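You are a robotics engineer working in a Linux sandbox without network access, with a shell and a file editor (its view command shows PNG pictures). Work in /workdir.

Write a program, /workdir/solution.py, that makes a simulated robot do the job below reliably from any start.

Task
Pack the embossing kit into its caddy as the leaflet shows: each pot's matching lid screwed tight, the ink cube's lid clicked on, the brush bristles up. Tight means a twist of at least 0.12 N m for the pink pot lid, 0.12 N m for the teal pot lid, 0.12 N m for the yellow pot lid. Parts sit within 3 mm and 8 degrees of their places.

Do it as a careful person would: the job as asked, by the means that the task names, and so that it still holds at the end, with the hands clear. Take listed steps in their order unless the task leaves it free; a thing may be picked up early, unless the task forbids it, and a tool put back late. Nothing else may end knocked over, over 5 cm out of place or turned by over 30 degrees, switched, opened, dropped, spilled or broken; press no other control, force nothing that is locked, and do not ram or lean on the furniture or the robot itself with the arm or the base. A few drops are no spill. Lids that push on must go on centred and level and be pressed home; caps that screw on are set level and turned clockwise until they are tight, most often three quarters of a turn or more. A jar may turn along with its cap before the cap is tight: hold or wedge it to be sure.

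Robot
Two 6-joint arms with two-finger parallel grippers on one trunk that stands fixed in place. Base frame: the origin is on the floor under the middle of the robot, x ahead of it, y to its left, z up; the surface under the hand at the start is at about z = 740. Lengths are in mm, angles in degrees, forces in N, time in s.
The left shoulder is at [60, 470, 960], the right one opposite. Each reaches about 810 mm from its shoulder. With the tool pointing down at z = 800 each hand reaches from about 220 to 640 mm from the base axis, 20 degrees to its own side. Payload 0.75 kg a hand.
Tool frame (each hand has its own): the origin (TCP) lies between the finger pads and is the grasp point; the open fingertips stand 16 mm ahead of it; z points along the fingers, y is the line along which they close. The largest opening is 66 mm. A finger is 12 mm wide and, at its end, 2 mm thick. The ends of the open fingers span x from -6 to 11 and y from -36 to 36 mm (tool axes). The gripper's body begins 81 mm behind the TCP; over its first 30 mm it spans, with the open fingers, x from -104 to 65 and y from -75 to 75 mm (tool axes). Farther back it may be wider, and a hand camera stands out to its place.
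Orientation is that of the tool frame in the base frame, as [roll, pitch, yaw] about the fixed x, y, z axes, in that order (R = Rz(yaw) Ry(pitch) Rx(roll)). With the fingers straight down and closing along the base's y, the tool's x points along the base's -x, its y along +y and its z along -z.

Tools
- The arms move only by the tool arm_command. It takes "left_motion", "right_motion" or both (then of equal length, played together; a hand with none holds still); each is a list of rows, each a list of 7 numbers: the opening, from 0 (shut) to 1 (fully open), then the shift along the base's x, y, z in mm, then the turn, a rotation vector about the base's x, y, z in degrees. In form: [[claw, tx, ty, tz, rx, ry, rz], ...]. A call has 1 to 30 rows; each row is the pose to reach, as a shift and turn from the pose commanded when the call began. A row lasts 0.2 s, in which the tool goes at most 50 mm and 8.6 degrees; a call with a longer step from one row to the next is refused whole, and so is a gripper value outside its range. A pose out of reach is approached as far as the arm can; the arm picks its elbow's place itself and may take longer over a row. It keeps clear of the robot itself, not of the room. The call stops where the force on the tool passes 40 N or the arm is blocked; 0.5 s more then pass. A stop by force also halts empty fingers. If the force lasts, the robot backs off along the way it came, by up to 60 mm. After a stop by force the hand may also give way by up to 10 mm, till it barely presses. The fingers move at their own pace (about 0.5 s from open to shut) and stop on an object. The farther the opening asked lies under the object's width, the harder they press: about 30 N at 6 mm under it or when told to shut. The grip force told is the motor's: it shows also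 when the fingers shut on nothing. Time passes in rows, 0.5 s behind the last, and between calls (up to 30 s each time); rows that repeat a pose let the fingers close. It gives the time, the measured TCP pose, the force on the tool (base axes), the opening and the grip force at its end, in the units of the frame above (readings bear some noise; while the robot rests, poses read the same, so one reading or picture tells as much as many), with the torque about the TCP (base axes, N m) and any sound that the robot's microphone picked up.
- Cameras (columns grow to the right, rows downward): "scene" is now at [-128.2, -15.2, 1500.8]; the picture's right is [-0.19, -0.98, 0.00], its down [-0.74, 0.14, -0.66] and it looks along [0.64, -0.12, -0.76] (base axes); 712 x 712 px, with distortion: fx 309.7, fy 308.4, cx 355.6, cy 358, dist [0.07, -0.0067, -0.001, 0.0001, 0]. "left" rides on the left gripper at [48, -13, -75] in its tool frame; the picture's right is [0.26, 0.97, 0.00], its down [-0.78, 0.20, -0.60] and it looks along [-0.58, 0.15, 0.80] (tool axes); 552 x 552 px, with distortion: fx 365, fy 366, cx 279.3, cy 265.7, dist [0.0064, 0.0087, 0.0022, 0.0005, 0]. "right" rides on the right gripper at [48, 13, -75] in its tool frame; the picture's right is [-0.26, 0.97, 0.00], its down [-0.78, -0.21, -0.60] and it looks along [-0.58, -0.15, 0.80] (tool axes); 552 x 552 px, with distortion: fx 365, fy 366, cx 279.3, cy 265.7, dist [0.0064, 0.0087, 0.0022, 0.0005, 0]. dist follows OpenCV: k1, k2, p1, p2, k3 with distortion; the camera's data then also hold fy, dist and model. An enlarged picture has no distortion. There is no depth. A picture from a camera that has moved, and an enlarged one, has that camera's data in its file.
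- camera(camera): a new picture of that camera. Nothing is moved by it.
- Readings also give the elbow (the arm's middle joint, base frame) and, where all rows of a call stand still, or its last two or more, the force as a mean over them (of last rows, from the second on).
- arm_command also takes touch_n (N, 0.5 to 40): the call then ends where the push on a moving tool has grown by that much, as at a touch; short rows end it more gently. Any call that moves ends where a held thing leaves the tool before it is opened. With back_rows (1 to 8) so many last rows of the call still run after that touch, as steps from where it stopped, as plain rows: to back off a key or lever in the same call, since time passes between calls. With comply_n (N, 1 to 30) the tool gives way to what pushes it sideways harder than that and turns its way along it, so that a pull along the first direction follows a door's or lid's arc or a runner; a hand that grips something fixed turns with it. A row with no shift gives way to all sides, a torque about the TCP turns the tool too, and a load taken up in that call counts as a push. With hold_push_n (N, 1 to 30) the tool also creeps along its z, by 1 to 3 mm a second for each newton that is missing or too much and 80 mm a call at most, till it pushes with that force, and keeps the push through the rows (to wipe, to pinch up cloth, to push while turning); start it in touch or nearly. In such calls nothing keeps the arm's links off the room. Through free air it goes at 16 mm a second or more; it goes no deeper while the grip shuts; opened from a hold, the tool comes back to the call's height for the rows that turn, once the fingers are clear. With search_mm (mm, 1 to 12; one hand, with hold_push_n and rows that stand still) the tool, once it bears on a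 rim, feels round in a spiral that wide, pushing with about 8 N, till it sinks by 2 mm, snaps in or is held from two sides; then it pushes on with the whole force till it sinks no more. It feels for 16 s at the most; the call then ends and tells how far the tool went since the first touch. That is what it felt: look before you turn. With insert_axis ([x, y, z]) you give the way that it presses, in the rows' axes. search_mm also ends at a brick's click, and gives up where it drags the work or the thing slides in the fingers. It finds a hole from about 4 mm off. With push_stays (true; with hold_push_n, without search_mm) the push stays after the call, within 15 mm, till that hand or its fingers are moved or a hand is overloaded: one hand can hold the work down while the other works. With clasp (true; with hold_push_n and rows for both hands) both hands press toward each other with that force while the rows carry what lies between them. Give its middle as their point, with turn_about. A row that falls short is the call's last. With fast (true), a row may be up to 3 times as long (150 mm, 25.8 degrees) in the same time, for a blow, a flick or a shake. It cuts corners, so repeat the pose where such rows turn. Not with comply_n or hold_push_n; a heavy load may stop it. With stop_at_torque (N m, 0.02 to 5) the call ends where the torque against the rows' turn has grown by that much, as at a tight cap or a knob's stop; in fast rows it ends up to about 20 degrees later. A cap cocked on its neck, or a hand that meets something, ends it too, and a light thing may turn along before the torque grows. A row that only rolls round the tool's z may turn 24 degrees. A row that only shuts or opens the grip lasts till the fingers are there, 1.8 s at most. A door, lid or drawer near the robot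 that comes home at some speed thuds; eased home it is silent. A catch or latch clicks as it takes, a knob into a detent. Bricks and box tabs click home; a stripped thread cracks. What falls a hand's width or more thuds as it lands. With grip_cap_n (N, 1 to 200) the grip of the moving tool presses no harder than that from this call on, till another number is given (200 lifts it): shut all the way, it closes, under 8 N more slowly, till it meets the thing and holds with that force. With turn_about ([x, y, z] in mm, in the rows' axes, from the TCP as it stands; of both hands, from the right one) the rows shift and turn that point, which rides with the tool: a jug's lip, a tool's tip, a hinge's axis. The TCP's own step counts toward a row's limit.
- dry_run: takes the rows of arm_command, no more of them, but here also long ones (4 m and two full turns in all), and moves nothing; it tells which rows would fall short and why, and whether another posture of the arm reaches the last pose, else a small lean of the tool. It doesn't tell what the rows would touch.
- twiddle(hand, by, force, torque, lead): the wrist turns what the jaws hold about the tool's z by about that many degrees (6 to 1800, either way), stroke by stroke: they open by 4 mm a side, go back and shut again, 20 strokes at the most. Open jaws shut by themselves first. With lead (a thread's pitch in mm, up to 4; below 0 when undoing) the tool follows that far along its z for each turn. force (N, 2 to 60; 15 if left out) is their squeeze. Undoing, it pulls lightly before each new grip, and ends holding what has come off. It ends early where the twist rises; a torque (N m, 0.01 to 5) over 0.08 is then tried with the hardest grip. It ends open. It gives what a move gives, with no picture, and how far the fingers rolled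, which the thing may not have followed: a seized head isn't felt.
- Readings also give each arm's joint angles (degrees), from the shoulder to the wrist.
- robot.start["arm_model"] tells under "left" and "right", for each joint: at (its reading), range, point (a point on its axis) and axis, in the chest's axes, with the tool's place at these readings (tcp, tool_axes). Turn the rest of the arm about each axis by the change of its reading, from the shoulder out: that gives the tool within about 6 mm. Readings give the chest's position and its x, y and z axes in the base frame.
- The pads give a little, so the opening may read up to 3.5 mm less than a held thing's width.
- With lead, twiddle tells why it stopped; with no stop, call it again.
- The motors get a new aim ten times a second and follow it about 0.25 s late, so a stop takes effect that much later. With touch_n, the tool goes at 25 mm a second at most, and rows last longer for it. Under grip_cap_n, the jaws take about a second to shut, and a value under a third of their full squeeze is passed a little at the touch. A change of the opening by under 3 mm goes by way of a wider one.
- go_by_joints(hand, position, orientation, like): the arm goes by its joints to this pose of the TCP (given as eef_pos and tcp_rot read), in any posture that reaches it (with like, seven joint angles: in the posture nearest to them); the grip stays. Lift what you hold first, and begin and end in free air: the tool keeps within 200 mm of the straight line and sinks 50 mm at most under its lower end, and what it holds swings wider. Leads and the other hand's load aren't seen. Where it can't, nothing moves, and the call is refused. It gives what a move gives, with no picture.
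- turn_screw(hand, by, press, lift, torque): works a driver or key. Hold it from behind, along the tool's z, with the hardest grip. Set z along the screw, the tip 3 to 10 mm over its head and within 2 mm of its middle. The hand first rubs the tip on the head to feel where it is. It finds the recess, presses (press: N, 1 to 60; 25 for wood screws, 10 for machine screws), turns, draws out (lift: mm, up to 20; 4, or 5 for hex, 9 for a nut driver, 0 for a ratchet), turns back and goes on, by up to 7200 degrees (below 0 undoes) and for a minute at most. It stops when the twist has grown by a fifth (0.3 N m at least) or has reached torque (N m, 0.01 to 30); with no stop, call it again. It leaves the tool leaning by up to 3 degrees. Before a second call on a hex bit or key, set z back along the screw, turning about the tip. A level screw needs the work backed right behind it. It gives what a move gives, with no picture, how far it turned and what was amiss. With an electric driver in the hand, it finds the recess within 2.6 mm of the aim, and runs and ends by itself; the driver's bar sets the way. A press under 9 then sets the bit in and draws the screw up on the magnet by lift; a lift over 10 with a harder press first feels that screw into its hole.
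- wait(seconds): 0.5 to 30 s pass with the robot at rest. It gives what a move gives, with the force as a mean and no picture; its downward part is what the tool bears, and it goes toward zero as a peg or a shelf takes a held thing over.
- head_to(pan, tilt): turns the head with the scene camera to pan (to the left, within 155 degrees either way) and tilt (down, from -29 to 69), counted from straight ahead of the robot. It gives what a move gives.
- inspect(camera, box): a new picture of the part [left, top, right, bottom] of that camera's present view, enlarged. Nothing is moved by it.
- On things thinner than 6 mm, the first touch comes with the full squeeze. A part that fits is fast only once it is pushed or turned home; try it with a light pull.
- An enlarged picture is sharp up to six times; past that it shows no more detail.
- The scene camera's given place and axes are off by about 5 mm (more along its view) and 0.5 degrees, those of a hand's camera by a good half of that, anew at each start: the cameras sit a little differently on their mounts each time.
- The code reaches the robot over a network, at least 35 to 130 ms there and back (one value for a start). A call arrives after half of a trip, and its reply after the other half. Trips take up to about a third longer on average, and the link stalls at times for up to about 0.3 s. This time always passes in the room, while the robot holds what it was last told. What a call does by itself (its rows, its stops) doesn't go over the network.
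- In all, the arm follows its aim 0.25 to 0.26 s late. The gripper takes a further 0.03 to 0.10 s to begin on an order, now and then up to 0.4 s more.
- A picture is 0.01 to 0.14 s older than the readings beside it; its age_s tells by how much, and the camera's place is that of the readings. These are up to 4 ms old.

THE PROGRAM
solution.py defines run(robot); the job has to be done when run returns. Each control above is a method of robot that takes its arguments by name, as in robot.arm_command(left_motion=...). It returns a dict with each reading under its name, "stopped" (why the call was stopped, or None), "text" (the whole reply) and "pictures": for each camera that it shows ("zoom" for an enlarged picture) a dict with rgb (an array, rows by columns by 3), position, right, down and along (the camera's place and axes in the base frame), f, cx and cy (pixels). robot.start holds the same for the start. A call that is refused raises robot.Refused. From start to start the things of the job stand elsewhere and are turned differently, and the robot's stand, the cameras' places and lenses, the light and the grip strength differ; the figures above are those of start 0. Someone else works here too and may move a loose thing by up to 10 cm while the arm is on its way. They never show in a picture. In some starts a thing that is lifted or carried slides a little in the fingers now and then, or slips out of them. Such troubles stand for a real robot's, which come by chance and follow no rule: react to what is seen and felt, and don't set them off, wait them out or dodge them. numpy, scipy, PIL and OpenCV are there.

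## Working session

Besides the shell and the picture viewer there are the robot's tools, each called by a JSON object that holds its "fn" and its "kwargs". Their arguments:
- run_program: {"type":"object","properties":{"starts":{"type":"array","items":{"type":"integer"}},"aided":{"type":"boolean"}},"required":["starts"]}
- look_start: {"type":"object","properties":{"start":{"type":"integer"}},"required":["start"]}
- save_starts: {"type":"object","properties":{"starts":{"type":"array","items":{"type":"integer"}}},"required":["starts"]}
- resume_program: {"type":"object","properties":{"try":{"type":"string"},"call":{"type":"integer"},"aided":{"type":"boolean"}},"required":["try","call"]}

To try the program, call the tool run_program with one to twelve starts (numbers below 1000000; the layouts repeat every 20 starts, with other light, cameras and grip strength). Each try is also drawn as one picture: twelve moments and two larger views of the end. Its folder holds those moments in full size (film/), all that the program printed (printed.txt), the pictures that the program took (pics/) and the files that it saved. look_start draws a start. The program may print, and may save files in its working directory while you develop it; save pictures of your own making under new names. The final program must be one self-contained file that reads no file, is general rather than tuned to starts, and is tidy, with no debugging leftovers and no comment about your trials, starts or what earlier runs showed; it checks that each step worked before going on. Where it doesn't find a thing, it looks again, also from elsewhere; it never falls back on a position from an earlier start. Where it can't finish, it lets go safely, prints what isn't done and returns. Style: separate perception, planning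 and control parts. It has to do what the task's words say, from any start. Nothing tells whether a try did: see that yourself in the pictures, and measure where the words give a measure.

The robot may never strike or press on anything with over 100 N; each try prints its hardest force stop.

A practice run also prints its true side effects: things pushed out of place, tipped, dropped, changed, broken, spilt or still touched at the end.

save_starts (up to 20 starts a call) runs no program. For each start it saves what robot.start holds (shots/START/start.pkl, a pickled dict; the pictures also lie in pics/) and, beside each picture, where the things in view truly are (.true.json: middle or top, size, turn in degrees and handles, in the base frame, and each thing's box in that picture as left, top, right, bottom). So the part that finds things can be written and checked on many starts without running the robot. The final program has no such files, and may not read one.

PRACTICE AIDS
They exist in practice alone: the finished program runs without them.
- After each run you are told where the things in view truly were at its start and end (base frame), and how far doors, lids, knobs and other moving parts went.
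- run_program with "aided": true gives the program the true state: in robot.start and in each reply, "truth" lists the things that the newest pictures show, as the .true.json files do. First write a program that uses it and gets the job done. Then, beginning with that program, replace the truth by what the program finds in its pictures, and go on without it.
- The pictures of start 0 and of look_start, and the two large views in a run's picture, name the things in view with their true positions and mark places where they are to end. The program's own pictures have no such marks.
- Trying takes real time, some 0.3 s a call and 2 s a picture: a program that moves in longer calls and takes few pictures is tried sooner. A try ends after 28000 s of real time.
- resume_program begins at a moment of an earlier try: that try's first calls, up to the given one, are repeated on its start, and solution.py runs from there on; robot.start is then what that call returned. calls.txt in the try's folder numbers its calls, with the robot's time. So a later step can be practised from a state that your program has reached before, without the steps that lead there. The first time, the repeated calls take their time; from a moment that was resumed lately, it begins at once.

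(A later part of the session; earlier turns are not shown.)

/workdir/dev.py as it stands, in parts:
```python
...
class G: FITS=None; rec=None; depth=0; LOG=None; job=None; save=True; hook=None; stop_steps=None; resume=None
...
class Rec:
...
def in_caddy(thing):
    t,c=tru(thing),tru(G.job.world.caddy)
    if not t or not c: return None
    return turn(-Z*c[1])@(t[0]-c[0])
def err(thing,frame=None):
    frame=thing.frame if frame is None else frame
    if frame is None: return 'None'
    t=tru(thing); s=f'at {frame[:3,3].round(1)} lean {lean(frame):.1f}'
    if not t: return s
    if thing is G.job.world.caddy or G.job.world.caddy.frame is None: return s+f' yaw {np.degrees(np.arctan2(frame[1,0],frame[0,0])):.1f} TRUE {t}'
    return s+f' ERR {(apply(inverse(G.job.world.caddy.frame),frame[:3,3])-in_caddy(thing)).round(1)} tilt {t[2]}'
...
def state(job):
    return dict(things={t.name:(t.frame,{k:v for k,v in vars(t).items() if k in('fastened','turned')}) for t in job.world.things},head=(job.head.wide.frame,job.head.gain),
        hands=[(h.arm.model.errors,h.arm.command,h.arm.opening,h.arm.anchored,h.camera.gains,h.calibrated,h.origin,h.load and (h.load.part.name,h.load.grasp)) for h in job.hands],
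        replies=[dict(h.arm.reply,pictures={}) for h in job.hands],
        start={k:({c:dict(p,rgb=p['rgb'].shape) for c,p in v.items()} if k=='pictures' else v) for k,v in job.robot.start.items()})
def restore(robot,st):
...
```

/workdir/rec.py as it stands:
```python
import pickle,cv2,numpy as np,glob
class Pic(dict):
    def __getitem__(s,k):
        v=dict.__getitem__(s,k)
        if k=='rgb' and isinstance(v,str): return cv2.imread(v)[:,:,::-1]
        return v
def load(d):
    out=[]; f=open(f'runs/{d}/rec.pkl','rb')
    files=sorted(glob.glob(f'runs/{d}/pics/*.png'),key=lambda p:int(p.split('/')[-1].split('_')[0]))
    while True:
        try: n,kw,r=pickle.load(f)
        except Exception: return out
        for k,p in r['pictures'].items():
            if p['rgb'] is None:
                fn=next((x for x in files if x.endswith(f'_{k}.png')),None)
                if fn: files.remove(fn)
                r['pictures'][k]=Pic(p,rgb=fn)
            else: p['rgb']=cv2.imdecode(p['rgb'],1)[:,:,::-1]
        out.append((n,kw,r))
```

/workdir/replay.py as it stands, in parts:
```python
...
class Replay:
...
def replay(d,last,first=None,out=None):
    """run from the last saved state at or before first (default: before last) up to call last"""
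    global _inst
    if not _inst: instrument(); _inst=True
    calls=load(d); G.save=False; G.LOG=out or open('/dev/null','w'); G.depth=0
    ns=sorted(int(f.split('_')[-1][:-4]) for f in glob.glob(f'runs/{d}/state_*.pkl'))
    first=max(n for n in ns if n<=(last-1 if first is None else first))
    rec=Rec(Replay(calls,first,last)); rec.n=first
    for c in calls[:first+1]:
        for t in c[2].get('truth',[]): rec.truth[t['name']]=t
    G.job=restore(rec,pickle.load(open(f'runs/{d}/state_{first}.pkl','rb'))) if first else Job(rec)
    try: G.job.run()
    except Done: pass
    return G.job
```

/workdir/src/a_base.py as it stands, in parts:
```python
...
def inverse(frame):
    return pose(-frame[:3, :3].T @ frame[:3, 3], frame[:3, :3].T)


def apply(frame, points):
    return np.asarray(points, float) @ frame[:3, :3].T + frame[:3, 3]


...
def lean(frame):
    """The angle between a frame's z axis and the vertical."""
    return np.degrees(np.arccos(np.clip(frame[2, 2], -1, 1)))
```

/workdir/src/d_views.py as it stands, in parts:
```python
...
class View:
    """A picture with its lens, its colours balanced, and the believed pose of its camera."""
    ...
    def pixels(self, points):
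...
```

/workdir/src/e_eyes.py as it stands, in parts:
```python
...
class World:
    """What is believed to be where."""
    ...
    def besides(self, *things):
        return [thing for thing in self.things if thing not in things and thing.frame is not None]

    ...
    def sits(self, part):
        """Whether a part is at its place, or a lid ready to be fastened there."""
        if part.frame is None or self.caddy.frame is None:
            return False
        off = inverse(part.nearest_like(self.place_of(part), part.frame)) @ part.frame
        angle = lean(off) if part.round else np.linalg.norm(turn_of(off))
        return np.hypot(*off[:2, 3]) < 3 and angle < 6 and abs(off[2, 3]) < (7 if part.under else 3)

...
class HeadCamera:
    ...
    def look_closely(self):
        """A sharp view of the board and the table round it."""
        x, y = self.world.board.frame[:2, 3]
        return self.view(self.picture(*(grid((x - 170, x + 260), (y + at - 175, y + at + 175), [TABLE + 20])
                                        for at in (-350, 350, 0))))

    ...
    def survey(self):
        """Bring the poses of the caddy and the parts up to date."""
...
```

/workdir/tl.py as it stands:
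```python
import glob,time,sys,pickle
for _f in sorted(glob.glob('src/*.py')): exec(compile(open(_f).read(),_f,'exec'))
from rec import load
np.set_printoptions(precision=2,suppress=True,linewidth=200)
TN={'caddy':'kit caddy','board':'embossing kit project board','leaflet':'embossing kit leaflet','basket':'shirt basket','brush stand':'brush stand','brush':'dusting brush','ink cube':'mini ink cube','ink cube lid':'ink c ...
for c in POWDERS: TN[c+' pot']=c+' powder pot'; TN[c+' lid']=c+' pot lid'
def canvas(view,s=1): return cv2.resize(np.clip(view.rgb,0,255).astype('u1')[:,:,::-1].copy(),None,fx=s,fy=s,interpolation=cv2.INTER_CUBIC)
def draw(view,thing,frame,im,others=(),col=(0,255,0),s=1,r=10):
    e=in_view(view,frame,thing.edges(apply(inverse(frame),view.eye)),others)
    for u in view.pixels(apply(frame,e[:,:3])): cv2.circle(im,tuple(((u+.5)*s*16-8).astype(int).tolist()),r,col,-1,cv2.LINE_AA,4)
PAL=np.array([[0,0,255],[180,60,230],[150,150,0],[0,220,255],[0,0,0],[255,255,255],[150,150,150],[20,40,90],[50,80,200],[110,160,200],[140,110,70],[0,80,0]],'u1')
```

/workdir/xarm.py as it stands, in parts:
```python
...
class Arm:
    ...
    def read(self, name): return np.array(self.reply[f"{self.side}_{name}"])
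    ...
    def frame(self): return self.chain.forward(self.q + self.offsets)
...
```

```bash
cd /workdir && cat src/d_views.py && cat t5.py t6.py t4.py
```

```text
# ---------------------------------------------------------------- perception: fitting things to pictures

BOARD_RGB = np.array([136, 150, 152])
FOUND = 0.5         # the least quality of a fit that is believed


class View:
    """A picture with its lens, its colours balanced, and the believed pose of its camera."""

    def __init__(self, picture, frame, gain=np.ones(3)):
        self.rgb = cv2.GaussianBlur((picture["rgb"] * gain).astype(np.float32), (0, 0), 0.8)
        self.focal = np.array([picture["f"], picture.get("fy", picture["f"])])
        self.centre = np.array([picture["cx"], picture["cy"]])
        self.dist = picture.get("dist")
        self.frame, self.gain = frame, gain
        self.tones, self.colours = np.log(self.rgb + 30), self.name_colours()

    @property
    def eye(self):
        return self.frame[:3, 3]

    def name_colours(self):
        red, green, blue = cv2.split(self.rgb)
        overexposed = red > 248 * self.gain[0]
        red = np.where(overexposed, np.maximum(red, 1.13 * green), red)
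        hue, vivid, bright = cv2.split(cv2.cvtColor(cv2.merge([red, green, blue]), cv2.COLOR_RGB2HSV))
        rules = [(bright < 0.5, UNSEEN),
                 ((hue > 280) & (hue < 356) & (vivid > 0.22) & (bright > 50), PINK),
                 ((hue > 160) & (hue < 205) & (vivid > 0.3) & (bright > 28), TEAL),
                 ((hue > 35) & (hue < 70) & (vivid > np.interp(hue, [35, 42, 50], [0.68, 0.46, 0.3]))
                  & (bright > 50), YELLOW),
                 ((hue < 24) & (vivid > 0.33) & (bright > 115), RED),
                 (((hue > 350) | (hue < 25)) & (vivid > 0.33) & (bright > 30), BROWN),
                 ((bright < 50) | (bright < 90) & (vivid < 0.25), BLACK),
                 ((hue < 55) & (vivid > 0.22), WOOD),
                 ((hue > 120) & (hue < 240) & (vivid > 0.04) & (bright < 185), SLATE),
                 ((vivid < 0.22) & (bright > 170), WHITE),
                 (vivid < 0.22, GREY)]
        return np.select(*zip(*rules), OTHER).astype(np.uint8)

    def pixels(self, points):
        local = apply(inverse(self.frame), points)
        xy = np.clip(local[..., :2] / np.maximum(local[..., 2:], 1.0), -9, 9)
        if self.dist is not None:
            x, y = xy[..., 0], xy[..., 1]
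            k1, k2, p1, p2, k3 = self.dist
            r2 = np.minimum(x * x + y * y, 3.0)
            radial = 1 + r2 * (k1 + r2 * (k2 + r2 * k3))
            xy = np.stack([x * radial + 2 * p1 * x * y + p2 * (r2 + 2 * x * x),
                           y * radial + 2 * p2 * x * y + p1 * (r2 + 2 * y * y)], -1)
        return xy * self.focal + self.centre

    def scale(self, point):
        """Pixels per millimetre at a point."""
        return self.focal[0] / max(apply(inverse(self.frame), point)[2], 30)

    def moved(self, frame, shift, plane):
        """The frame moved in a plane (two columns) so that its picture shifts by so many pixels."""
        slopes = self.pixels(frame[:3, 3] + plane.T) - self.pixels(frame[:3, 3])
        return nudged(frame, plane @ np.linalg.lstsq(slopes.T, shift, rcond=None)[0])

    def tones_at(self, pixels):
        return cv2.remap(self.tones, pixels.astype(np.float32), None, cv2.INTER_LINEAR)

    def rgb_at(self, points):
        """The colours of those of the points that are in view."""
        pixels = self.pixels(points)[None].astype(np.float32)
        return cv2.remap(self.rgb, pixels, None, cv2.INTER_NEAREST)[self.colours_at(pixels) != UNSEEN]

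    def colours_at(self, pixels):
        return cv2.remap(self.colours, pixels.astype(np.float32), None, cv2.INTER_NEAREST, borderValue=UNSEEN)

    def placed(self, frame):
        view = copy.copy(self)
        view.frame = frame
        return view

    def without_black(self):
        view = copy.copy(self)
        view.colours = np.where(self.colours == BLACK, UNSEEN, self.colours).astype(np.uint8)
        return view

    def without(self, clouds, margin=1):
        """The same view with whatever lies within these clouds of points left out."""
        view = copy.copy(self)
        view.colours = self.colours.copy()
        for points in clouds:
            outline = cv2.convexHull(self.pixels(points).astype(np.int32))
            cv2.fillConvexPoly(view.colours, outline, UNSEEN)
            cv2.polylines(view.colours, [outline], True, UNSEEN, int(2 * margin))
        return view


def spread_of(shift, turn_angle):
    """Covariance of a pose from standard deviations along and about the three axes."""
    return np.diag(np.r_[np.broadcast_to(shift, 3), np.broadcast_to(turn_angle, 3)].astype(float) ** 2)


def spread_along(step):
    step = np.r_[step, np.zeros(6 - len(step))]
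    return np.outer(step, step)


def fuse(frame, spread, other, other_spread):
    """Two estimates of a pose made into one."""
    trust = spread @ np.linalg.inv(spread + other_spread)
    return nudged(frame, trust @ step_between(frame, other))


def edge_pixels(view, frame, edges):
    """Where the samples fall in the picture, and their inward normals there."""
    at = view.pixels(apply(frame, edges[:, :3]))
    along = view.pixels(apply(frame, edges[:, :3] + 0.2 * edges[:, 3:6])) - at
    inward = view.pixels(apply(frame, edges[:, :3] + 0.2 * edges[:, 6:9])) - at
    normal = unit(np.c_[-along[:, 1], along[:, 0]])
    return at, normal * np.sign(np.sum(normal * inward, 1))[:, None]


def edge_contrast(view, edges, at, normal, reach):
    """Relative rise of each sample's colour mix across the given pixels (samples x places x 2)."""
    inner, outer = at + reach * normal[:, None], at - reach * normal[:, None]
    change = view.tones_at(inner) - view.tones_at(outer)
    rise = np.maximum(change @ edges[:, 9:12, None].astype(np.float32), 0)[..., 0]
    any_change = ~edges[:, 9:12].any(1)
    rise[any_change] = np.sqrt(change[any_change] ** 2 @ BRIGHTER)
    seen = (view.colours_at(inner) != UNSEEN) & (view.colours_at(outer) != UNSEEN)
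    return seen * rise, seen


def shifts_within(radius, stride):
    ticks = np.arange(-int(radius / stride), int(radius / stride) + 1) * stride
    return np.stack(np.meshgrid(ticks, ticks), -1).reshape(-1, 2)


def edge_match(view, frame, edges, shifts, stride):
    """Per shift, how well the picture's edges bear out the samples (-0.25 to 0.75)."""
    at, normal = edge_pixels(view, frame, edges)
    rise, seen = edge_contrast(view, edges, at[:, None] + shifts, normal, stride * 0.9)
    return edges[:, 12] @ (rise ** 2 / (rise ** 2 + 0.2 ** 2) - 0.25 * seen) / edges[:, 12].sum()


def best_shifted(view, frames, edges, radius):
    """Of some poses, each shifted across the picture, the one whose edges match best."""
    stride = max(2.0, radius / 12)
    shifts = shifts_within(radius, stride)
    scores = np.array([edge_match(view, frame, edges, shifts, stride) for frame in frames])
    which, shift = np.unravel_index(np.argmax(scores), scores.shape)
    return view.moved(frames[which], shifts[shift], view.frame[:3, :2])


def edge_equations(view, frame, edges, width):
    """Per sample: how a step of the pose moves it, how far the picture's edge lies from it, and how sure that is."""
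    at, normal = edge_pixels(view, frame, edges)
    offsets = np.linspace(-2.5, 2.5, 21) * width
    rise, seen = edge_contrast(view, edges, at[:, None] + offsets[:, None] * normal[:, None], normal,
                               max(1.0, width / 3))
    pull = rise ** 4 * np.exp(-0.5 * (offsets / width) ** 2)
    miss = pull @ offsets / (pull.sum(1) + 1e-12)
    peak = pull.max(1) ** 0.5
    visible = seen[:, 6:15].all(1)
    sure = peak / (peak + 0.04 ** 2) * visible / (1 + (miss / (0.7 * width)) ** 4)
    points = apply(frame, edges[:, :3])
    slopes = np.sum((view.pixels(points[:, None] + 0.1 * np.eye(3)) - at[:, None]) * normal[:, None], 2) / 0.1
    return np.c_[slopes, np.radians(np.cross(points - frame[:3, 3], slopes))], miss, sure, visible


class Fit:
    """A pose fitted to a picture: its covariance and the share of the expected edges that were found."""

    def __init__(self, frame, spread=None, support=0.0):
        self.frame, self.spread, self.support = frame, spread, support
        self.likeness = self.shown = 0.0        # how well the colours agree, and the share that is in view
        self.doubt = self.credit = 0.0          # how far it would float, and how usual its attitude is

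    @property
    def quality(self):
        return (self.support + self.likeness) / 2 * min(1.0, 0.5 + self.shown) - self.doubt

    @property
    def merit(self):
        return self.quality + self.credit * (self.quality > FOUND)


def fit_edges(view, outline, frame, expected, freedom, width):
    """Move an outline onto the picture's edges, searching ever more narrowly."""
    restraint = np.linalg.inv(freedom)
    for width in [*np.geomspace(max(width, 2), 2, 2 + int(np.log2(max(width, 2)))), 2]:
        edges = outline(frame)
        if len(edges) < 12:
            return Fit(frame)
        for _ in range(4):
            slopes, miss, sure, visible = edge_equations(view, frame, edges, width)
            weight = sure * edges[:, 12] / width ** 2
            information = slopes.T @ (slopes * weight[:, None]) + restraint
            push = slopes.T @ (weight * miss) + restraint @ step_between(frame, expected)
            frame = nudged(frame, np.linalg.solve(information, push))
    spread = np.linalg.inv(information) + spread_of(0.2, 0.15)
    return Fit(frame, spread, (sure > 0.5) @ edges[:, 12] / (visible @ edges[:, 12] + 2))


def colour_match(view, thing, frame, skin, shifts):
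    """Per shift, how well the picture's colours bear out the thing (-1 to 1), and the share that is in view."""
    points = apply(frame, skin[:, :3])
    weight = np.sum(unit(view.eye - points) * (skin[:, 3:6] @ frame[:3, :3].T), 1) * (skin[:, 6] != OTHER)
    weight /= weight.sum() + 1e-9
    seen = view.colours_at(view.pixels(points)[:, None] + shifts)
    outline = view.pixels(apply(frame, thing.cage))
    around = outline[np.argmax(outline @ COMPASS.T, 0)] + COMPASS * view.scale(frame[:3, 3]) * (1 + thing.radius / 10)
    around = np.vstack([around, (around + np.roll(around, 1, 0)) / 2])
    spill = np.mean(view.colours_at(around[:, None] + shifts) == thing.colour, 0)
    return weight @ BEARS_OUT[skin[:, 6:].astype(int), seen] - 0.7 * spill, weight @ (seen != UNSEEN)


def in_view(view, frame, rows, others):
    """The rows whose points are not hidden behind other things."""
    way = unit(view.eye - frame[:3, 3])
    reach = np.linalg.norm(rows[:, :3], axis=1).max(initial=0)
    for other in others:
        if np.linalg.norm(np.cross(other.frame[:3, 3] - frame[:3, 3], way)) < reach + other.radius:
            rows = rows[~other.blocks(apply(frame, rows[:, :3]), view.eye)]
    return rows


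def fit_thing(view, thing, frame, others, leeway, freedom=spread_of(12, 12), variants=(), width=12):
    """Fit a thing that lies within some millimetres of a pose, or of variants of it, and judge the fit."""
    def outline(at):
        return in_view(view, frame, thing.edges(apply(inverse(at), view.eye)), others)

    radius, edges = leeway * view.scale(frame[:3, 3]), outline(frame)
    if len(edges) < 12:
        return Fit(frame)
    start = best_shifted(view, [frame, *variants], edges, radius)
    fit = fit_edges(view, outline, start, pose(frame[:3, 3], start[:3, :3]), freedom, min(radius / 2, width))
    whole = thing.skin(apply(inverse(fit.frame), view.eye))
    skin = in_view(view, frame, whole, others)
    if fit.spread is None or len(skin) < 5:
        return Fit(frame)
    match, shown = colour_match(view, thing, fit.frame, skin, np.zeros((1, 2)))
    fit.likeness, fit.shown = match[0] / max(shown[0], 0.1), shown[0] * len(skin) / len(whole)
    fit.spread += spread_along((fit.frame[:3, 3] - view.eye) * 0.4 / thing.breadth) + spread_of(0, 15 / thing.radius)
    return fit


def likely_poses(view, thing, attitudes, spots, cell, count=6):
    """The poses in the cells round some spots at which the picture suits the thing best."""
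    found = []
    for spot in spots:
        middle = spot + Z * thing.height / 4
        stride = 0.075 * cell * view.scale(middle)
        shifts = shifts_within(8.5 * stride, stride)
        if np.mean(view.colours_at(view.pixels(middle) + shifts[None]) == thing.colour) < 0.02:
            continue
        for attitude in attitudes:
            frame = thing.resting(spot, attitude)
            eye = apply(inverse(frame), view.eye)
            skin = thing.skin(eye)
            match = colour_match(view, thing, frame, skin[::1 + len(skin) // 200], shifts)[0]
            if match.max() < -0.5:
                break
            if match.max() > 0:
                near = shifts[match > 0]
                match = match[match > 0] + 2 * edge_match(view, frame, thing.edges(eye), near, stride)
                found.append((match.max(), frame, near[np.argmax(match)]))
    found.sort(key=lambda entry: -entry[0])
    poses = []
    for _, frame, shift in found[:60]:
        frame = view.moved(frame, shift, np.eye(3)[:, :2])
        if all(np.linalg.norm(step_between(frame, other)) > 25 for other in poses):
            poses.append(frame)
    return poses[:count]
"""t5.py [-a] try[:call]... : redo the recorded hand-camera fits with the present code; prints the poor ones (-a: all), draws them -> v/o.png"""
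import os; os.environ['OMP_NUM_THREADS']='1'
exec(open('replay.py').read()); cv2.setNumThreads(1)
from multiprocessing import Pool
instrument(); G.LOG=open('/dev/null','w'); G.save=False
def cases(d):
    f=open(f'runs/{d}/fits.pkl','rb')
    while True:
        try: yield pickle.load(f)
        except EOFError: return
C={}
def prepare(d,case):
    kind,n,side,gap,name,st,truth=case
    if d not in C: C.clear(); C[d]=load(d)
    while C[d][n][0]!='camera': n-=1
    rec=Rec(Replay(C[d],n-1,n)); rec.n=n-1; rec.truth=truth; job=G.job=restore(rec,st); h=job.hands[side=='right']; h.camera.look(gap)
    return job,h,(h.load.part if kind=='grasp_on' else next(t for t in job.world.things if t.name==name))
def one(a):
    d,case=a; kind,n=case[:2]; job,h,th=prepare(d,case); cam=h.camera; t=tru(th); t0=time.time(); msg=''
    try:
        if kind=='measure': before=th.frame; cam.measure(th,h.load); frame=th.frame
        else: before=cam.tool@inverse(h.load.grasp); frame=cam.tool@inverse(cam.grasp_on(h.load))
    except Setback as e: frame=before; msg='FAIL'
    e=frame[:3,3]-t[0]; s=1.2; im=canvas(cam.view,s); draw(cam.view,th,frame,im,s=s,r=14); cv2.putText(im,f'{d[:3]} {n}',(5,25),0,.8,(255,255,255),2)
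    return d,n,kind,th.name,e,lean(frame)-t[2],f'{d} {n} {kind} {th.name} {msg} lean {lean(frame):.1f}/{t[2]} moved {np.linalg.norm(step_between(before,frame)[:3]):.1f} sup {[round(float(f.support),2) for f in G.fits[-(2 if kind=="measure" else 7):]]} {time.time()-t0:.1f}s',im
if __name__=='__main__':
    todo=[]
    for a in sys.argv[1:]:
        if a!='-a':
            d,_,c=a.partition(':'); todo+=[(d,k) for k in cases(d) if not c or str(k[1]) in c.split(',')]
    with Pool(2) as p: res=p.map(one,todo,8)
    ims=[]; E=[]
    for d,n,kind,name,e,dl,line,im in res:
        e=e-np.median([r[4] for r in res if r[0]==d],0)*(len(res)>9); E.append([*e,dl])
        if '-a' in sys.argv or 'FAIL' in line or np.linalg.norm(e)>3 or abs(dl)>2.2: print(e.round(1),line); ims.append(im)
    print(len(res),'fits; mean abs',np.minimum(np.abs(E),5).mean(0))
    ims=ims[:12]; n=min(len(ims),2 if len(ims)<5 else 3 if len(ims)<10 else 4)
    while n and len(ims)%n: ims.append(ims[0]*0)
    if n: cv2.imwrite('v/o.png',np.vstack([np.hstack(ims[i:i+n]) for i in range(0,len(ims),n)]))
"""t6.py start thing : all settled fits of a thing in the first survey -> v/a.png"""
import sys; s,name=sys.argv[1:3]; sys.argv=['x']
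exec(open('t4.py').read().split("if __name__")[0])
w,H,T=setup(s); _s=World.settle; F=[]
def st(self,th,f):
    raw=f.frame; f=_s(self,th,f)
    if th.name==name: F.append(f); print(raw[:3,3],f.frame[:3,3],f.frame[:3,2],f'lean {lean(f.frame):.0f} sup {f.support:.2f} like {f.likeness:.2f} doubt {f.doubt:.2f} credit {f.credit:.2f} merit {f.merit:.2f}')
    return f
World.settle=st; H.survey(); print(T[TN[name]]); v=H.look_closely(); th=next(t for t in w.things if t.name==name); row=[]
for f in sorted(F,key=lambda f:-f.merit)[:5]:
    u=v.pixels(f.frame[:3,3]).astype(int); l,t=u-52
    c=View(dict(rgb=v.rgb[t:t+104,l:l+104],f=v.focal[0],cx=v.centre[0]-l,cy=v.centre[1]-t),v.frame); a=canvas(c,3); draw(c,th,f.frame,a,s=3); row.append(a)
cv2.imwrite('v/a.png',np.hstack(row))
"""t4.py [round] [start...] : first survey offline on the recorded first looks; 'round' redoes the large things"""
import os; os.environ['OMP_NUM_THREADS']='1'
exec(open('tl.py').read()); cv2.setNumThreads(1)
from multiprocessing import Pool
D={}
for d in sorted(glob.glob('runs/*/state_0.pkl')):
    d=d.split('/')[1]
    if int(d[:3])>=24 and len(glob.glob(f'runs/{d}/pics/000_scene.png')): D[d.split('start')[1]]=d
Q={}; _bf=best_fit
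def best_fit(w,v,th,*a,**k):
    f=_bf(w,v,th,*a,**k)
    if f.quality>=Q.get(th.name,Fit(None)).quality: Q[th.name]=f
    return f
def setup(s,redo=False):
    R=load(D[s]); T={}
    for n,k,r in R[:14]:
        for t in r.get('truth',[]): T.setdefault(t['name'],t)
    if not T: T=setup(str(20+int(s)%20))[2]
    class Rb: start=R[0][2]
    w=World(); H=HeadCamera(Rb,w); P=[r['pictures']['zoom'] for n,k,r in R if n=='inspect']
    H.picture=lambda *a: stitched(P[:1]) if len(a)==1 else stitched(P[1:4])
    c=f'/tmp/round{s}.pkl'
    if redo or not os.path.exists(c):
        H.look_round(); H.find_caddy(H.look_closely()); pickle.dump((H.wide.frame,H.gain,[t.frame for t in w.things]),open(c,'wb'))
    H.wide.frame,H.gain,fr=pickle.load(open(c,'rb'))
    for t,f in zip(w.things,fr): t.frame=f
    return w,H,T
def one(s):
    Q.clear()
    try: w,H,T=setup(s,'round' in sys.argv); t1=time.time(); H.survey()
    except Setback as e: return f'== {s} {e}'
    v=H.look_closely(); out=['== %s survey %.0fs'%(s,time.time()-t1)]
    ok=[th for th in w.parts if th.frame is not None and TN[th.name] in T]
    A=np.array([[1,T[TN[th.name]]['centre'][1]/300] for th in ok]); B=np.array([(th.frame[:3,3]-T[TN[th.name]]['centre'])[:2] for th in ok])
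    co=least_squares(lambda c:(A@c.reshape(2,2)-B).ravel(),np.zeros(4),loss='soft_l1',f_scale=.5).x.reshape(2,2)
    off=lambda t:np.r_[np.array([1,t['centre'][1]/300])@co,0]
    for th in w.things[1:]:
        t=T.get(TN[th.name]); f=Q.get(th.name,Fit(None)); big=th in(w.leaflet,w.basket,w.board)
        if th.frame is None: out.append(f'{th.name} NOT FOUND sup {f.support:.2f} like {f.likeness:.2f} doubt {f.doubt:.2f}')
        elif t:
            e=th.frame[:3,3]-t['centre']-off(t)
            if (np.linalg.norm(e[:2])>30 if big else f.quality<.66 or np.linalg.norm(e[:2+(th is not w.stand)])>2.5 or abs(t['tilt']-lean(th.frame))>3):
                out.append(f'{th.name} {e.round(1)} lean {lean(th.frame):.0f}/{t["tilt"]} sup {f.support:.2f} like {f.likeness:.2f} shown {f.shown:.2f} doubt {f.doubt:.2f}')
    im=canvas(v)
    for th in w.besides(w.platform): draw(v,th,th.frame,im,w.besides(th,w.board))
    cv2.imwrite(f'v/s{s}.png',im)
    pickle.dump({t.name:t.frame for t in w.things},open(f'/tmp/w{s}.pkl','wb'))
    row=[]
    for th in w.parts:
        u=np.clip(v.pixels(T[TN[th.name]]['centre']+off(T[TN[th.name]])).astype(int),52,np.array(v.rgb.shape[1::-1])-53); l,t,r,b=u[0]-52,u[1]-52,u[0]+52,u[1]+52
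        c=View(dict(rgb=v.rgb[t:b,l:r],f=v.focal[0],cx=v.centre[0]-l,cy=v.centre[1]-t),v.frame); a=canvas(c,2); a0=a.copy()
        if th.frame is not None: draw(c,th,th.frame,a,w.besides(th,w.board),s=2)
        row.append(np.vstack([a0,a,cv2.resize(PAL[v.colours[t:b,l:r]],(208,104),interpolation=0)]))
    cv2.imwrite(f'v/r{s}.png',np.hstack(row))
    return '\n   '.join(out)
if __name__=='__main__':
    with Pool(2) as p:
        for o in p.imap(one,[a for a in sys.argv[1:] if a.isdigit()] or sorted(D,key=int)): print(o,flush=True)
```

```bash
cd /workdir && cat replay.py tl.py | head -70; cat > t7.py <<'EOF'
"""t7.py [-v thing] try[:N,N]... : redo recorded surveys (from state_N) with the present code; prints wrong ones; crops -> v/o.png"""
import os; os.environ['OMP_NUM_THREADS']='1'
exec(open('replay.py').read()); cv2.setNumThreads(1)
from multiprocessing import Pool
G.LOG=open('/dev/null','w'); G.save=False
A=sys.argv[1:]; V=None
if A[0]=='-v': V=A[1]; A=A[2:]
C={}; Q={}; _bf=best_fit; _s=World.settle
def best_fit(w,v,th,*a,**k):
    f=_bf(w,v,th,*a,**k); Q[th.name]=f; return f
def st(self,th,f):
    raw=f.frame; f=_s(self,th,f)
    if th.name==V: print('   ',raw[:3,3],f'lean {lean(raw):.1f}',err(th,f.frame),f'sup {f.support:.2f} like {f.likeness:.2f} shown {f.shown:.2f} doubt {f.doubt:.2f} credit {f.credit:.2f} merit {f.merit:.2f}')
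    return f
World.settle=st
def one(a):
    d,n=a
    if d not in C: C.clear(); C[d]=load(d)
    R=C[d]; state=pickle.load(open(f'runs/{d}/state_{n}.pkl','rb')); Q.clear()
    if any(h[-1] for h in state['hands']): return None
    k=next((i for i in range(n+1,min(n+15,len(R))) if R[i][0]=='inspect'),None)
    if k is None: return None
    rec=Rec(Replay(R,k-1,k+2)); rec.n=k-1
    for _,_,r in R[:k]:
        for t in r.get('truth',[]): rec.truth[t['name']]=t
    job=G.job=restore(rec,state); w=job.world; v=job.head.look_closely(); job.head.look_closely=lambda:v; t0=time.time(); out=[]
    try: job.head.survey()
    except Setback as e: out.append(str(e))
    for p in w.parts:
        f=Q.get(p.name); c=in_caddy(p); ts=c is not None and np.linalg.norm((c-p.place)/[1,1,2])<3.5
        if p.frame is None or c is not None and np.linalg.norm(apply(inverse(w.caddy.frame),p.frame[:3,3])-c)>(2.8 if ts else 7) or ts!=w.sits(p) or f and f.quality<.6:
            out.append(f'{p.name} {"sits" if w.sits(p) else "NOT SITTING" if ts else ""} {err(p)} '+(f'sup {f.support:.2f} like {f.likeness:.2f} shown {f.shown:.2f} q {f.quality:.2f}' if f else ''))
    u=v.pixels(w.caddy.frame[:3,3]+Z*20).astype(int); l,t=np.maximum(u-150,0)
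    c=View(dict(rgb=v.rgb[t:t+300,l:l+300],f=v.focal[0],cx=v.centre[0]-l,cy=v.centre[1]-t),v.frame); im=canvas(c,2)
    for p in w.besides(w.platform,w.board): draw(c,p,p.frame,im,w.besides(p,w.board),s=2)
    cv2.putText(im,f'{d[:3]} {n}',(5,25),0,.8,(255,255,255),2)
    return (f'{d} {n} {time.time()-t0:.0f}s: '+'\n      '.join(out) if out else ''),cv2.resize(im,(600,600))
if __name__=='__main__':
    todo=[]
    for a in A:
        d,_,c=a.partition(':'); N=sorted(int(f.split('_')[-1][:-4]) for f in glob.glob(f'runs/{d}/state_*.pkl'))
        todo+=[(d,n) for n in N if n>0 and (not c or str(n) in c.split(',') or '-' in c and int(c.split('-')[0])<=n<=int(c.split('-')[1]))]
    with Pool(1 if V else 2) as p: res=[r for r in p.map(one,todo,4) if r]
    ims=[im for s,im in res if s or len(res)<5][:6]
    for s,_ in res:
        if s: print(s)
    print(len(res),'surveys'); n=min(len(ims),2 if len(ims)<5 else 3)
    while n and len(ims)%n: ims.append(ims[0]*0)
    if n: cv2.imwrite('v/o.png',np.vstack([np.hstack(ims[i:i+n]) for i in range(0,len(ims),n)]))
EOF
python t7.py -v 'ink cube lid' 028_start8:1049 029_start0:522
```

```text
"""offline replay of a recorded try up to a call; then G.job is the program's state"""
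exec(open('tl.py').read())
exec(compile(open('dev.py').read(),'dev.py','exec'))
class Done(BaseException): pass
class Replay:
    class Refused(Exception): pass
    def __init__(s,calls,first,last): s.calls=calls; s.n=first; s.last=last; s.start=next(c[2] for c in calls[first::-1] if 'left_tcp_rot' in c[2])
    def __getattr__(s,name):
        def call(**kw):
            s.n+=1
            if s.n>s.last or s.n>=len(s.calls): raise Done()
            n,k,r=s.calls[s.n]
            while n!=name and n=='arm_command': s.n+=1; G.rec.n+=1; n,k,r=s.calls[s.n]
            if n!=name:
                if name=='arm_command': s.n-=1; G.rec.n-=1; return next(c[2] for c in s.calls[s.n::-1] if c[0] in('arm_command','start'))
                print('DIVERGED at',s.n,n,name); raise Done()
            if 'refused' in r: raise s.Refused(r['refused'])
            return r
        return call
_inst=False
def replay(d,last,first=None,out=None):
    """run from the last saved state at or before first (default: before last) up to call last"""
    global _inst
    if not _inst: instrument(); _inst=True
    calls=load(d); G.save=False; G.LOG=out or open('/dev/null','w'); G.depth=0
    ns=sorted(int(f.split('_')[-1][:-4]) for f in glob.glob(f'runs/{d}/state_*.pkl'))
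    first=max(n for n in ns if n<=(last-1 if first is None else first))
    rec=Rec(Replay(calls,first,last)); rec.n=first
    for c in calls[:first+1]:
        for t in c[2].get('truth',[]): rec.truth[t['name']]=t
    G.job=restore(rec,pickle.load(open(f'runs/{d}/state_{first}.pkl','rb'))) if first else Job(rec)
    try: G.job.run()
    except Done: pass
    return G.job
import glob,time,sys,pickle
for _f in sorted(glob.glob('src/*.py')): exec(compile(open(_f).read(),_f,'exec'))
from rec import load
np.set_printoptions(precision=2,suppress=True,linewidth=200)
TN={'caddy':'kit caddy','board':'embossing kit project board','leaflet':'embossing kit leaflet','basket':'shirt basket','brush stand':'brush stand','brush':'dusting brush','ink cube':'mini ink cube','ink cube lid':'ink cube lid'}
for c in POWDERS: TN[c+' pot']=c+' powder pot'; TN[c+' lid']=c+' pot lid'
def canvas(view,s=1): return cv2.resize(np.clip(view.rgb,0,255).astype('u1')[:,:,::-1].copy(),None,fx=s,fy=s,interpolation=cv2.INTER_CUBIC)
def draw(view,thing,frame,im,others=(),col=(0,255,0),s=1,r=10):
    e=in_view(view,frame,thing.edges(apply(inverse(frame),view.eye)),others)
    for u in view.pixels(apply(frame,e[:,:3])): cv2.circle(im,tuple(((u+.5)*s*16-8).astype(int).tolist()),r,col,-1,cv2.LINE_AA,4)
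PAL=np.array([[0,0,255],[180,60,230],[150,150,0],[0,220,255],[0,0,0],[255,255,255],[150,150,150],[20,40,90],[50,80,200],[110,160,200],[140,110,70],[0,80,0]],'u1')
    [413.24  -0.89 786.52] lean 0.1 at [420.6  -0.8 777. ] lean 0.0 ERR [ 0.7  7.2 -8. ] tilt 0 sup 0.98 like 0.97 shown 1.00 doubt 0.01 credit 0.22 merit 1.19
    [413.47  -0.9  786.24] lean 0.3 at [420.6  -0.8 777. ] lean 0.0 ERR [ 0.7  7.2 -8. ] tilt 0 sup 0.98 like 0.97 shown 1.00 doubt 0.01 credit 0.22 merit 1.19
    [ 501.39 -153.25  785.17] lean 0.1 at [ 508.6 -154.8  777. ] lean 0.0 ERR [-3.  -6.8 -8. ] tilt 0 sup 0.90 like 0.92 shown 1.00 doubt 0.01 credit 0.22 merit 1.13
    [ 500.75 -153.12  785.85] lean 0.3 at [ 508.6 -154.8  777. ] lean 0.0 ERR [-3.  -6.8 -8. ] tilt 0 sup 0.89 like 0.92 shown 1.00 doubt 0.01 credit 0.22 merit 1.12
028_start8 1049 9s: ink cube NOT SITTING at [ 618.3 -750.6  759.5] lean 90.0 ERR [753.6 188.7 -10.2] tilt 0 sup 0.78 like 0.89 shown 0.25 q 0.62
      ink cube lid NOT SITTING at [420.6  -0.8 777. ] lean 0.0 ERR [ 0.7  7.2 -8. ] tilt 0 sup 0.98 like 0.97 shown 1.00 q 0.97
029_start0 522 5s: ink cube NOT SITTING at [ 614.4 -142.   765. ] lean 45.4 ERR [  -6.3 -113.3   -5. ] tilt 0 sup 0.54 like 0.55 shown 0.49 q 0.53
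      ink cube lid NOT SITTING at [ 508.6 -154.8  777. ] lean 0.0 ERR [-3.  -6.8 -8. ] tilt 0 sup 0.90 like 0.92 shown 1.00 q 0.91
2 surveys
```

```bash
cd /workdir && python t5.py 027_start13 028_start8 029_start0 2>&1 | cut -c1-170 | tail -40
```

```text
[-1.6  1.5  2. ] 027_start13 108 grasp_on teal pot  lean 2.3/0 moved 1.9 sup [0.81, 0.84, 0.84, 0.43, 0.84, 0.46, 0.27] 0.3s
[ 0.5 -0.8 -0.5] 027_start13 235 measure pink lid  lean 4.3/0 moved 2.2 sup [0.86, 0.9] 0.1s
[-79.5   5.6   0.2] 027_start13 426 measure ink cube FAIL lean 0.1/0 moved 0.0 sup [0.0, 0.0] 0.1s
[-0.9 -0.8  0.2] 027_start13 441 grasp_on ink cube  lean 2.9/0 moved 1.0 sup [0.74, 0.74, 0.74, 0.73, 0.74, 0.74, 0.74] 0.3s
[-1.  -0.7 -0.7] 027_start13 446 grasp_on ink cube  lean 3.0/0 moved 0.0 sup [0.74, 0.74, 0.73, 0.73, 0.74, 0.73, 0.74] 0.3s
[-1.9 -0.4 -0.5] 027_start13 479 grasp_on ink cube  lean 3.5/0 moved 0.2 sup [0.75, 0.75, 0.75, 0.75, 0.75, 0.75, 0.75] 0.3s
[-0.7 -0.8  1.2] 027_start13 565 grasp_on brush  lean 3.2/1 moved 1.7 sup [0.92, 0.92, 0.92, 0.92, 0.92, 0.9, 0.9] 0.2s
[-51.1  83.7  -0.1] 028_start8 61 measure pink pot FAIL lean 0.0/0 moved 0.0 sup [0.07, 0.09] 0.1s
[-0.8 -0.2  1.6] 028_start8 119 grasp_on teal pot FAIL lean 0.5/1 moved 0.0 sup [0.33, 0.33, 0.2, 0.25, 0.3, 0.3, 0.3] 0.3s
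[-1.7  0.7  0.9] 028_start8 128 grasp_on teal pot FAIL lean 0.6/1 moved 0.0 sup [0.35, 0.35, 0.16, 0.25, 0.28, 0.35, 0.35] 0.3s
[-1.3  0.2  1. ] 028_start8 137 grasp_on teal pot FAIL lean 0.5/1 moved 0.0 sup [0.34, 0.34, 0.14, 0.25, 0.28, 0.32, 0.3] 0.3s
[ 3.   1.4 -2.5] 028_start8 145 grasp_on teal pot  lean 5.5/0 moved 5.7 sup [0.28, 0.46, 0.13, 0.24, 0.41, 0.41, 0.37] 0.3s
[ 3.5  1.2 -2.3] 028_start8 147 grasp_on teal pot  lean 0.5/5 moved 0.1 sup [0.47, 0.48, 0.24, 0.21, 0.37, 0.36, 0.27] 0.3s
[ 1.6 -2.1 -2.2] 028_start8 481 measure pink lid  lean 1.8/0 moved 3.1 sup [0.9, 0.9] 0.1s
[ 0.7  0.8 -0.9] 028_start8 710 measure teal lid  lean 2.8/0 moved 1.0 sup [0.8, 0.81] 0.0s
[ 1.9  1.2 -2.4] 028_start8 738 measure teal lid  lean 0.5/0 moved 4.1 sup [0.78, 0.8] 0.0s
[ 2.2  2.  -2.1] 028_start8 781 measure teal lid  lean 0.6/0 moved 3.5 sup [0.81, 0.84] 0.0s
[ 5.6  5.2 -4.3] 028_start8 792 measure teal lid  lean 9.5/0 moved 3.3 sup [0.64, 0.67] 0.1s
[-0.5  0.8  0. ] 028_start8 1002 grasp_on ink cube  lean 7.7/1 moved 1.2 sup [0.56, 0.56, 0.41, 0.6, 0.57, 0.56, 0.36] 0.3s
[-0.6  0.2  0.4] 028_start8 1004 grasp_on ink cube  lean 0.5/7 moved 0.2 sup [0.51, 0.5, 0.41, 0.48, 0.5, 0.5, 0.5] 0.3s
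[-0.5  0.3  8.1] 028_start8 1035 measure ink cube  lean 0.1/0 moved 7.4 sup [0.84, 0.79] 0.1s
[-3.7  1.3  2.6] 028_start8 1145 grasp_on brush  lean 6.8/0 moved 5.8 sup [0.7, 0.72, 0.81, 0.75, 0.72, 0.72, 0.72] 0.2s
[-1.3 -1.2  2. ] 028_start8 1147 grasp_on brush  lean 4.6/7 moved 1.5 sup [0.89, 0.89, 0.88, 0.91, 0.89, 0.88, 0.81] 0.2s
[-1.9 -1.6  2. ] 028_start8 1149 grasp_on brush  lean 0.6/2 moved 0.4 sup [0.92, 0.92, 0.82, 0.86, 0.83, 0.85, 0.84] 0.2s
[-4.4 -0.7  0.1] 029_start0 136 measure yellow pot  lean 90.0/90 moved 2.6 sup [0.37, 0.83] 0.1s
[-4.9 -3.  -3.4] 029_start0 146 grasp_on yellow pot  lean 90.8/89 moved 4.5 sup [0.34, 0.23, 0.23, 0.27, 0.44, 0.65, 0.34] 0.3s
[-1.3 -3.8 -3.5] 029_start0 149 grasp_on yellow pot  lean 0.3/1 moved 0.1 sup [0.66, 0.64, 0.24, 0.29, 0.64, 0.64, 0.64] 0.3s
[-0.4 -3.5 -3.2] 029_start0 151 grasp_on yellow pot  lean 0.8/0 moved 0.1 sup [0.67, 0.68, 0.27, 0.29, 0.65, 0.66, 0.68] 0.3s
[-0.9 -0.9  0.2] 029_start0 280 measure teal pot  lean 2.8/0 moved 1.0 sup [0.86, 0.79] 0.1s
[ 0.4  0.3 -0. ] 029_start0 500 measure ink cube FAIL lean 1.3/0 moved 0.0 sup [0.55, 0.47] 0.1s
[-1.  -0.2  4.9] 029_start0 509 measure ink cube  lean 0.5/0 moved 5.1 sup [0.58, 0.52] 0.1s
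[113.6  11.5  -5.1] 029_start0 530 measure ink cube FAIL lean 45.4/0 moved 0.0 sup [0.29, 0.2] 0.1s
[113.6  11.1  -5. ] 029_start0 543 measure ink cube FAIL lean 45.5/0 moved 0.0 sup [0.27, 0.2] 0.1s
[113.7  11.5  -5.2] 029_start0 556 measure ink cube FAIL lean 45.4/0 moved 0.0 sup [0.46, 0.15] 0.1s
[113.7  11.5  -5.1] 029_start0 562 measure ink cube FAIL lean 45.4/0 moved 0.0 sup [0.31, 0.18] 0.1s
[ 1.6 -2.1  1.5] 029_start0 641 grasp_on brush  lean 1.3/0 moved 2.8 sup [0.79, 0.79, 0.73, 0.73, 0.75, 0.73, 0.4] 0.2s
225 fits; mean abs [0.96 0.69 0.81 0.83]
```

```bash
cd /workdir && python t5.py -a 028_start8:119,792,1002,1035,1145 029_start0:149,500,509 027_start13:519 >/dev/null 2>&1; python -c "
import cv2; a=cv2.imread('v/o.png'); print(a.shape)"
```

```text
(1986, 2648, 3)
```

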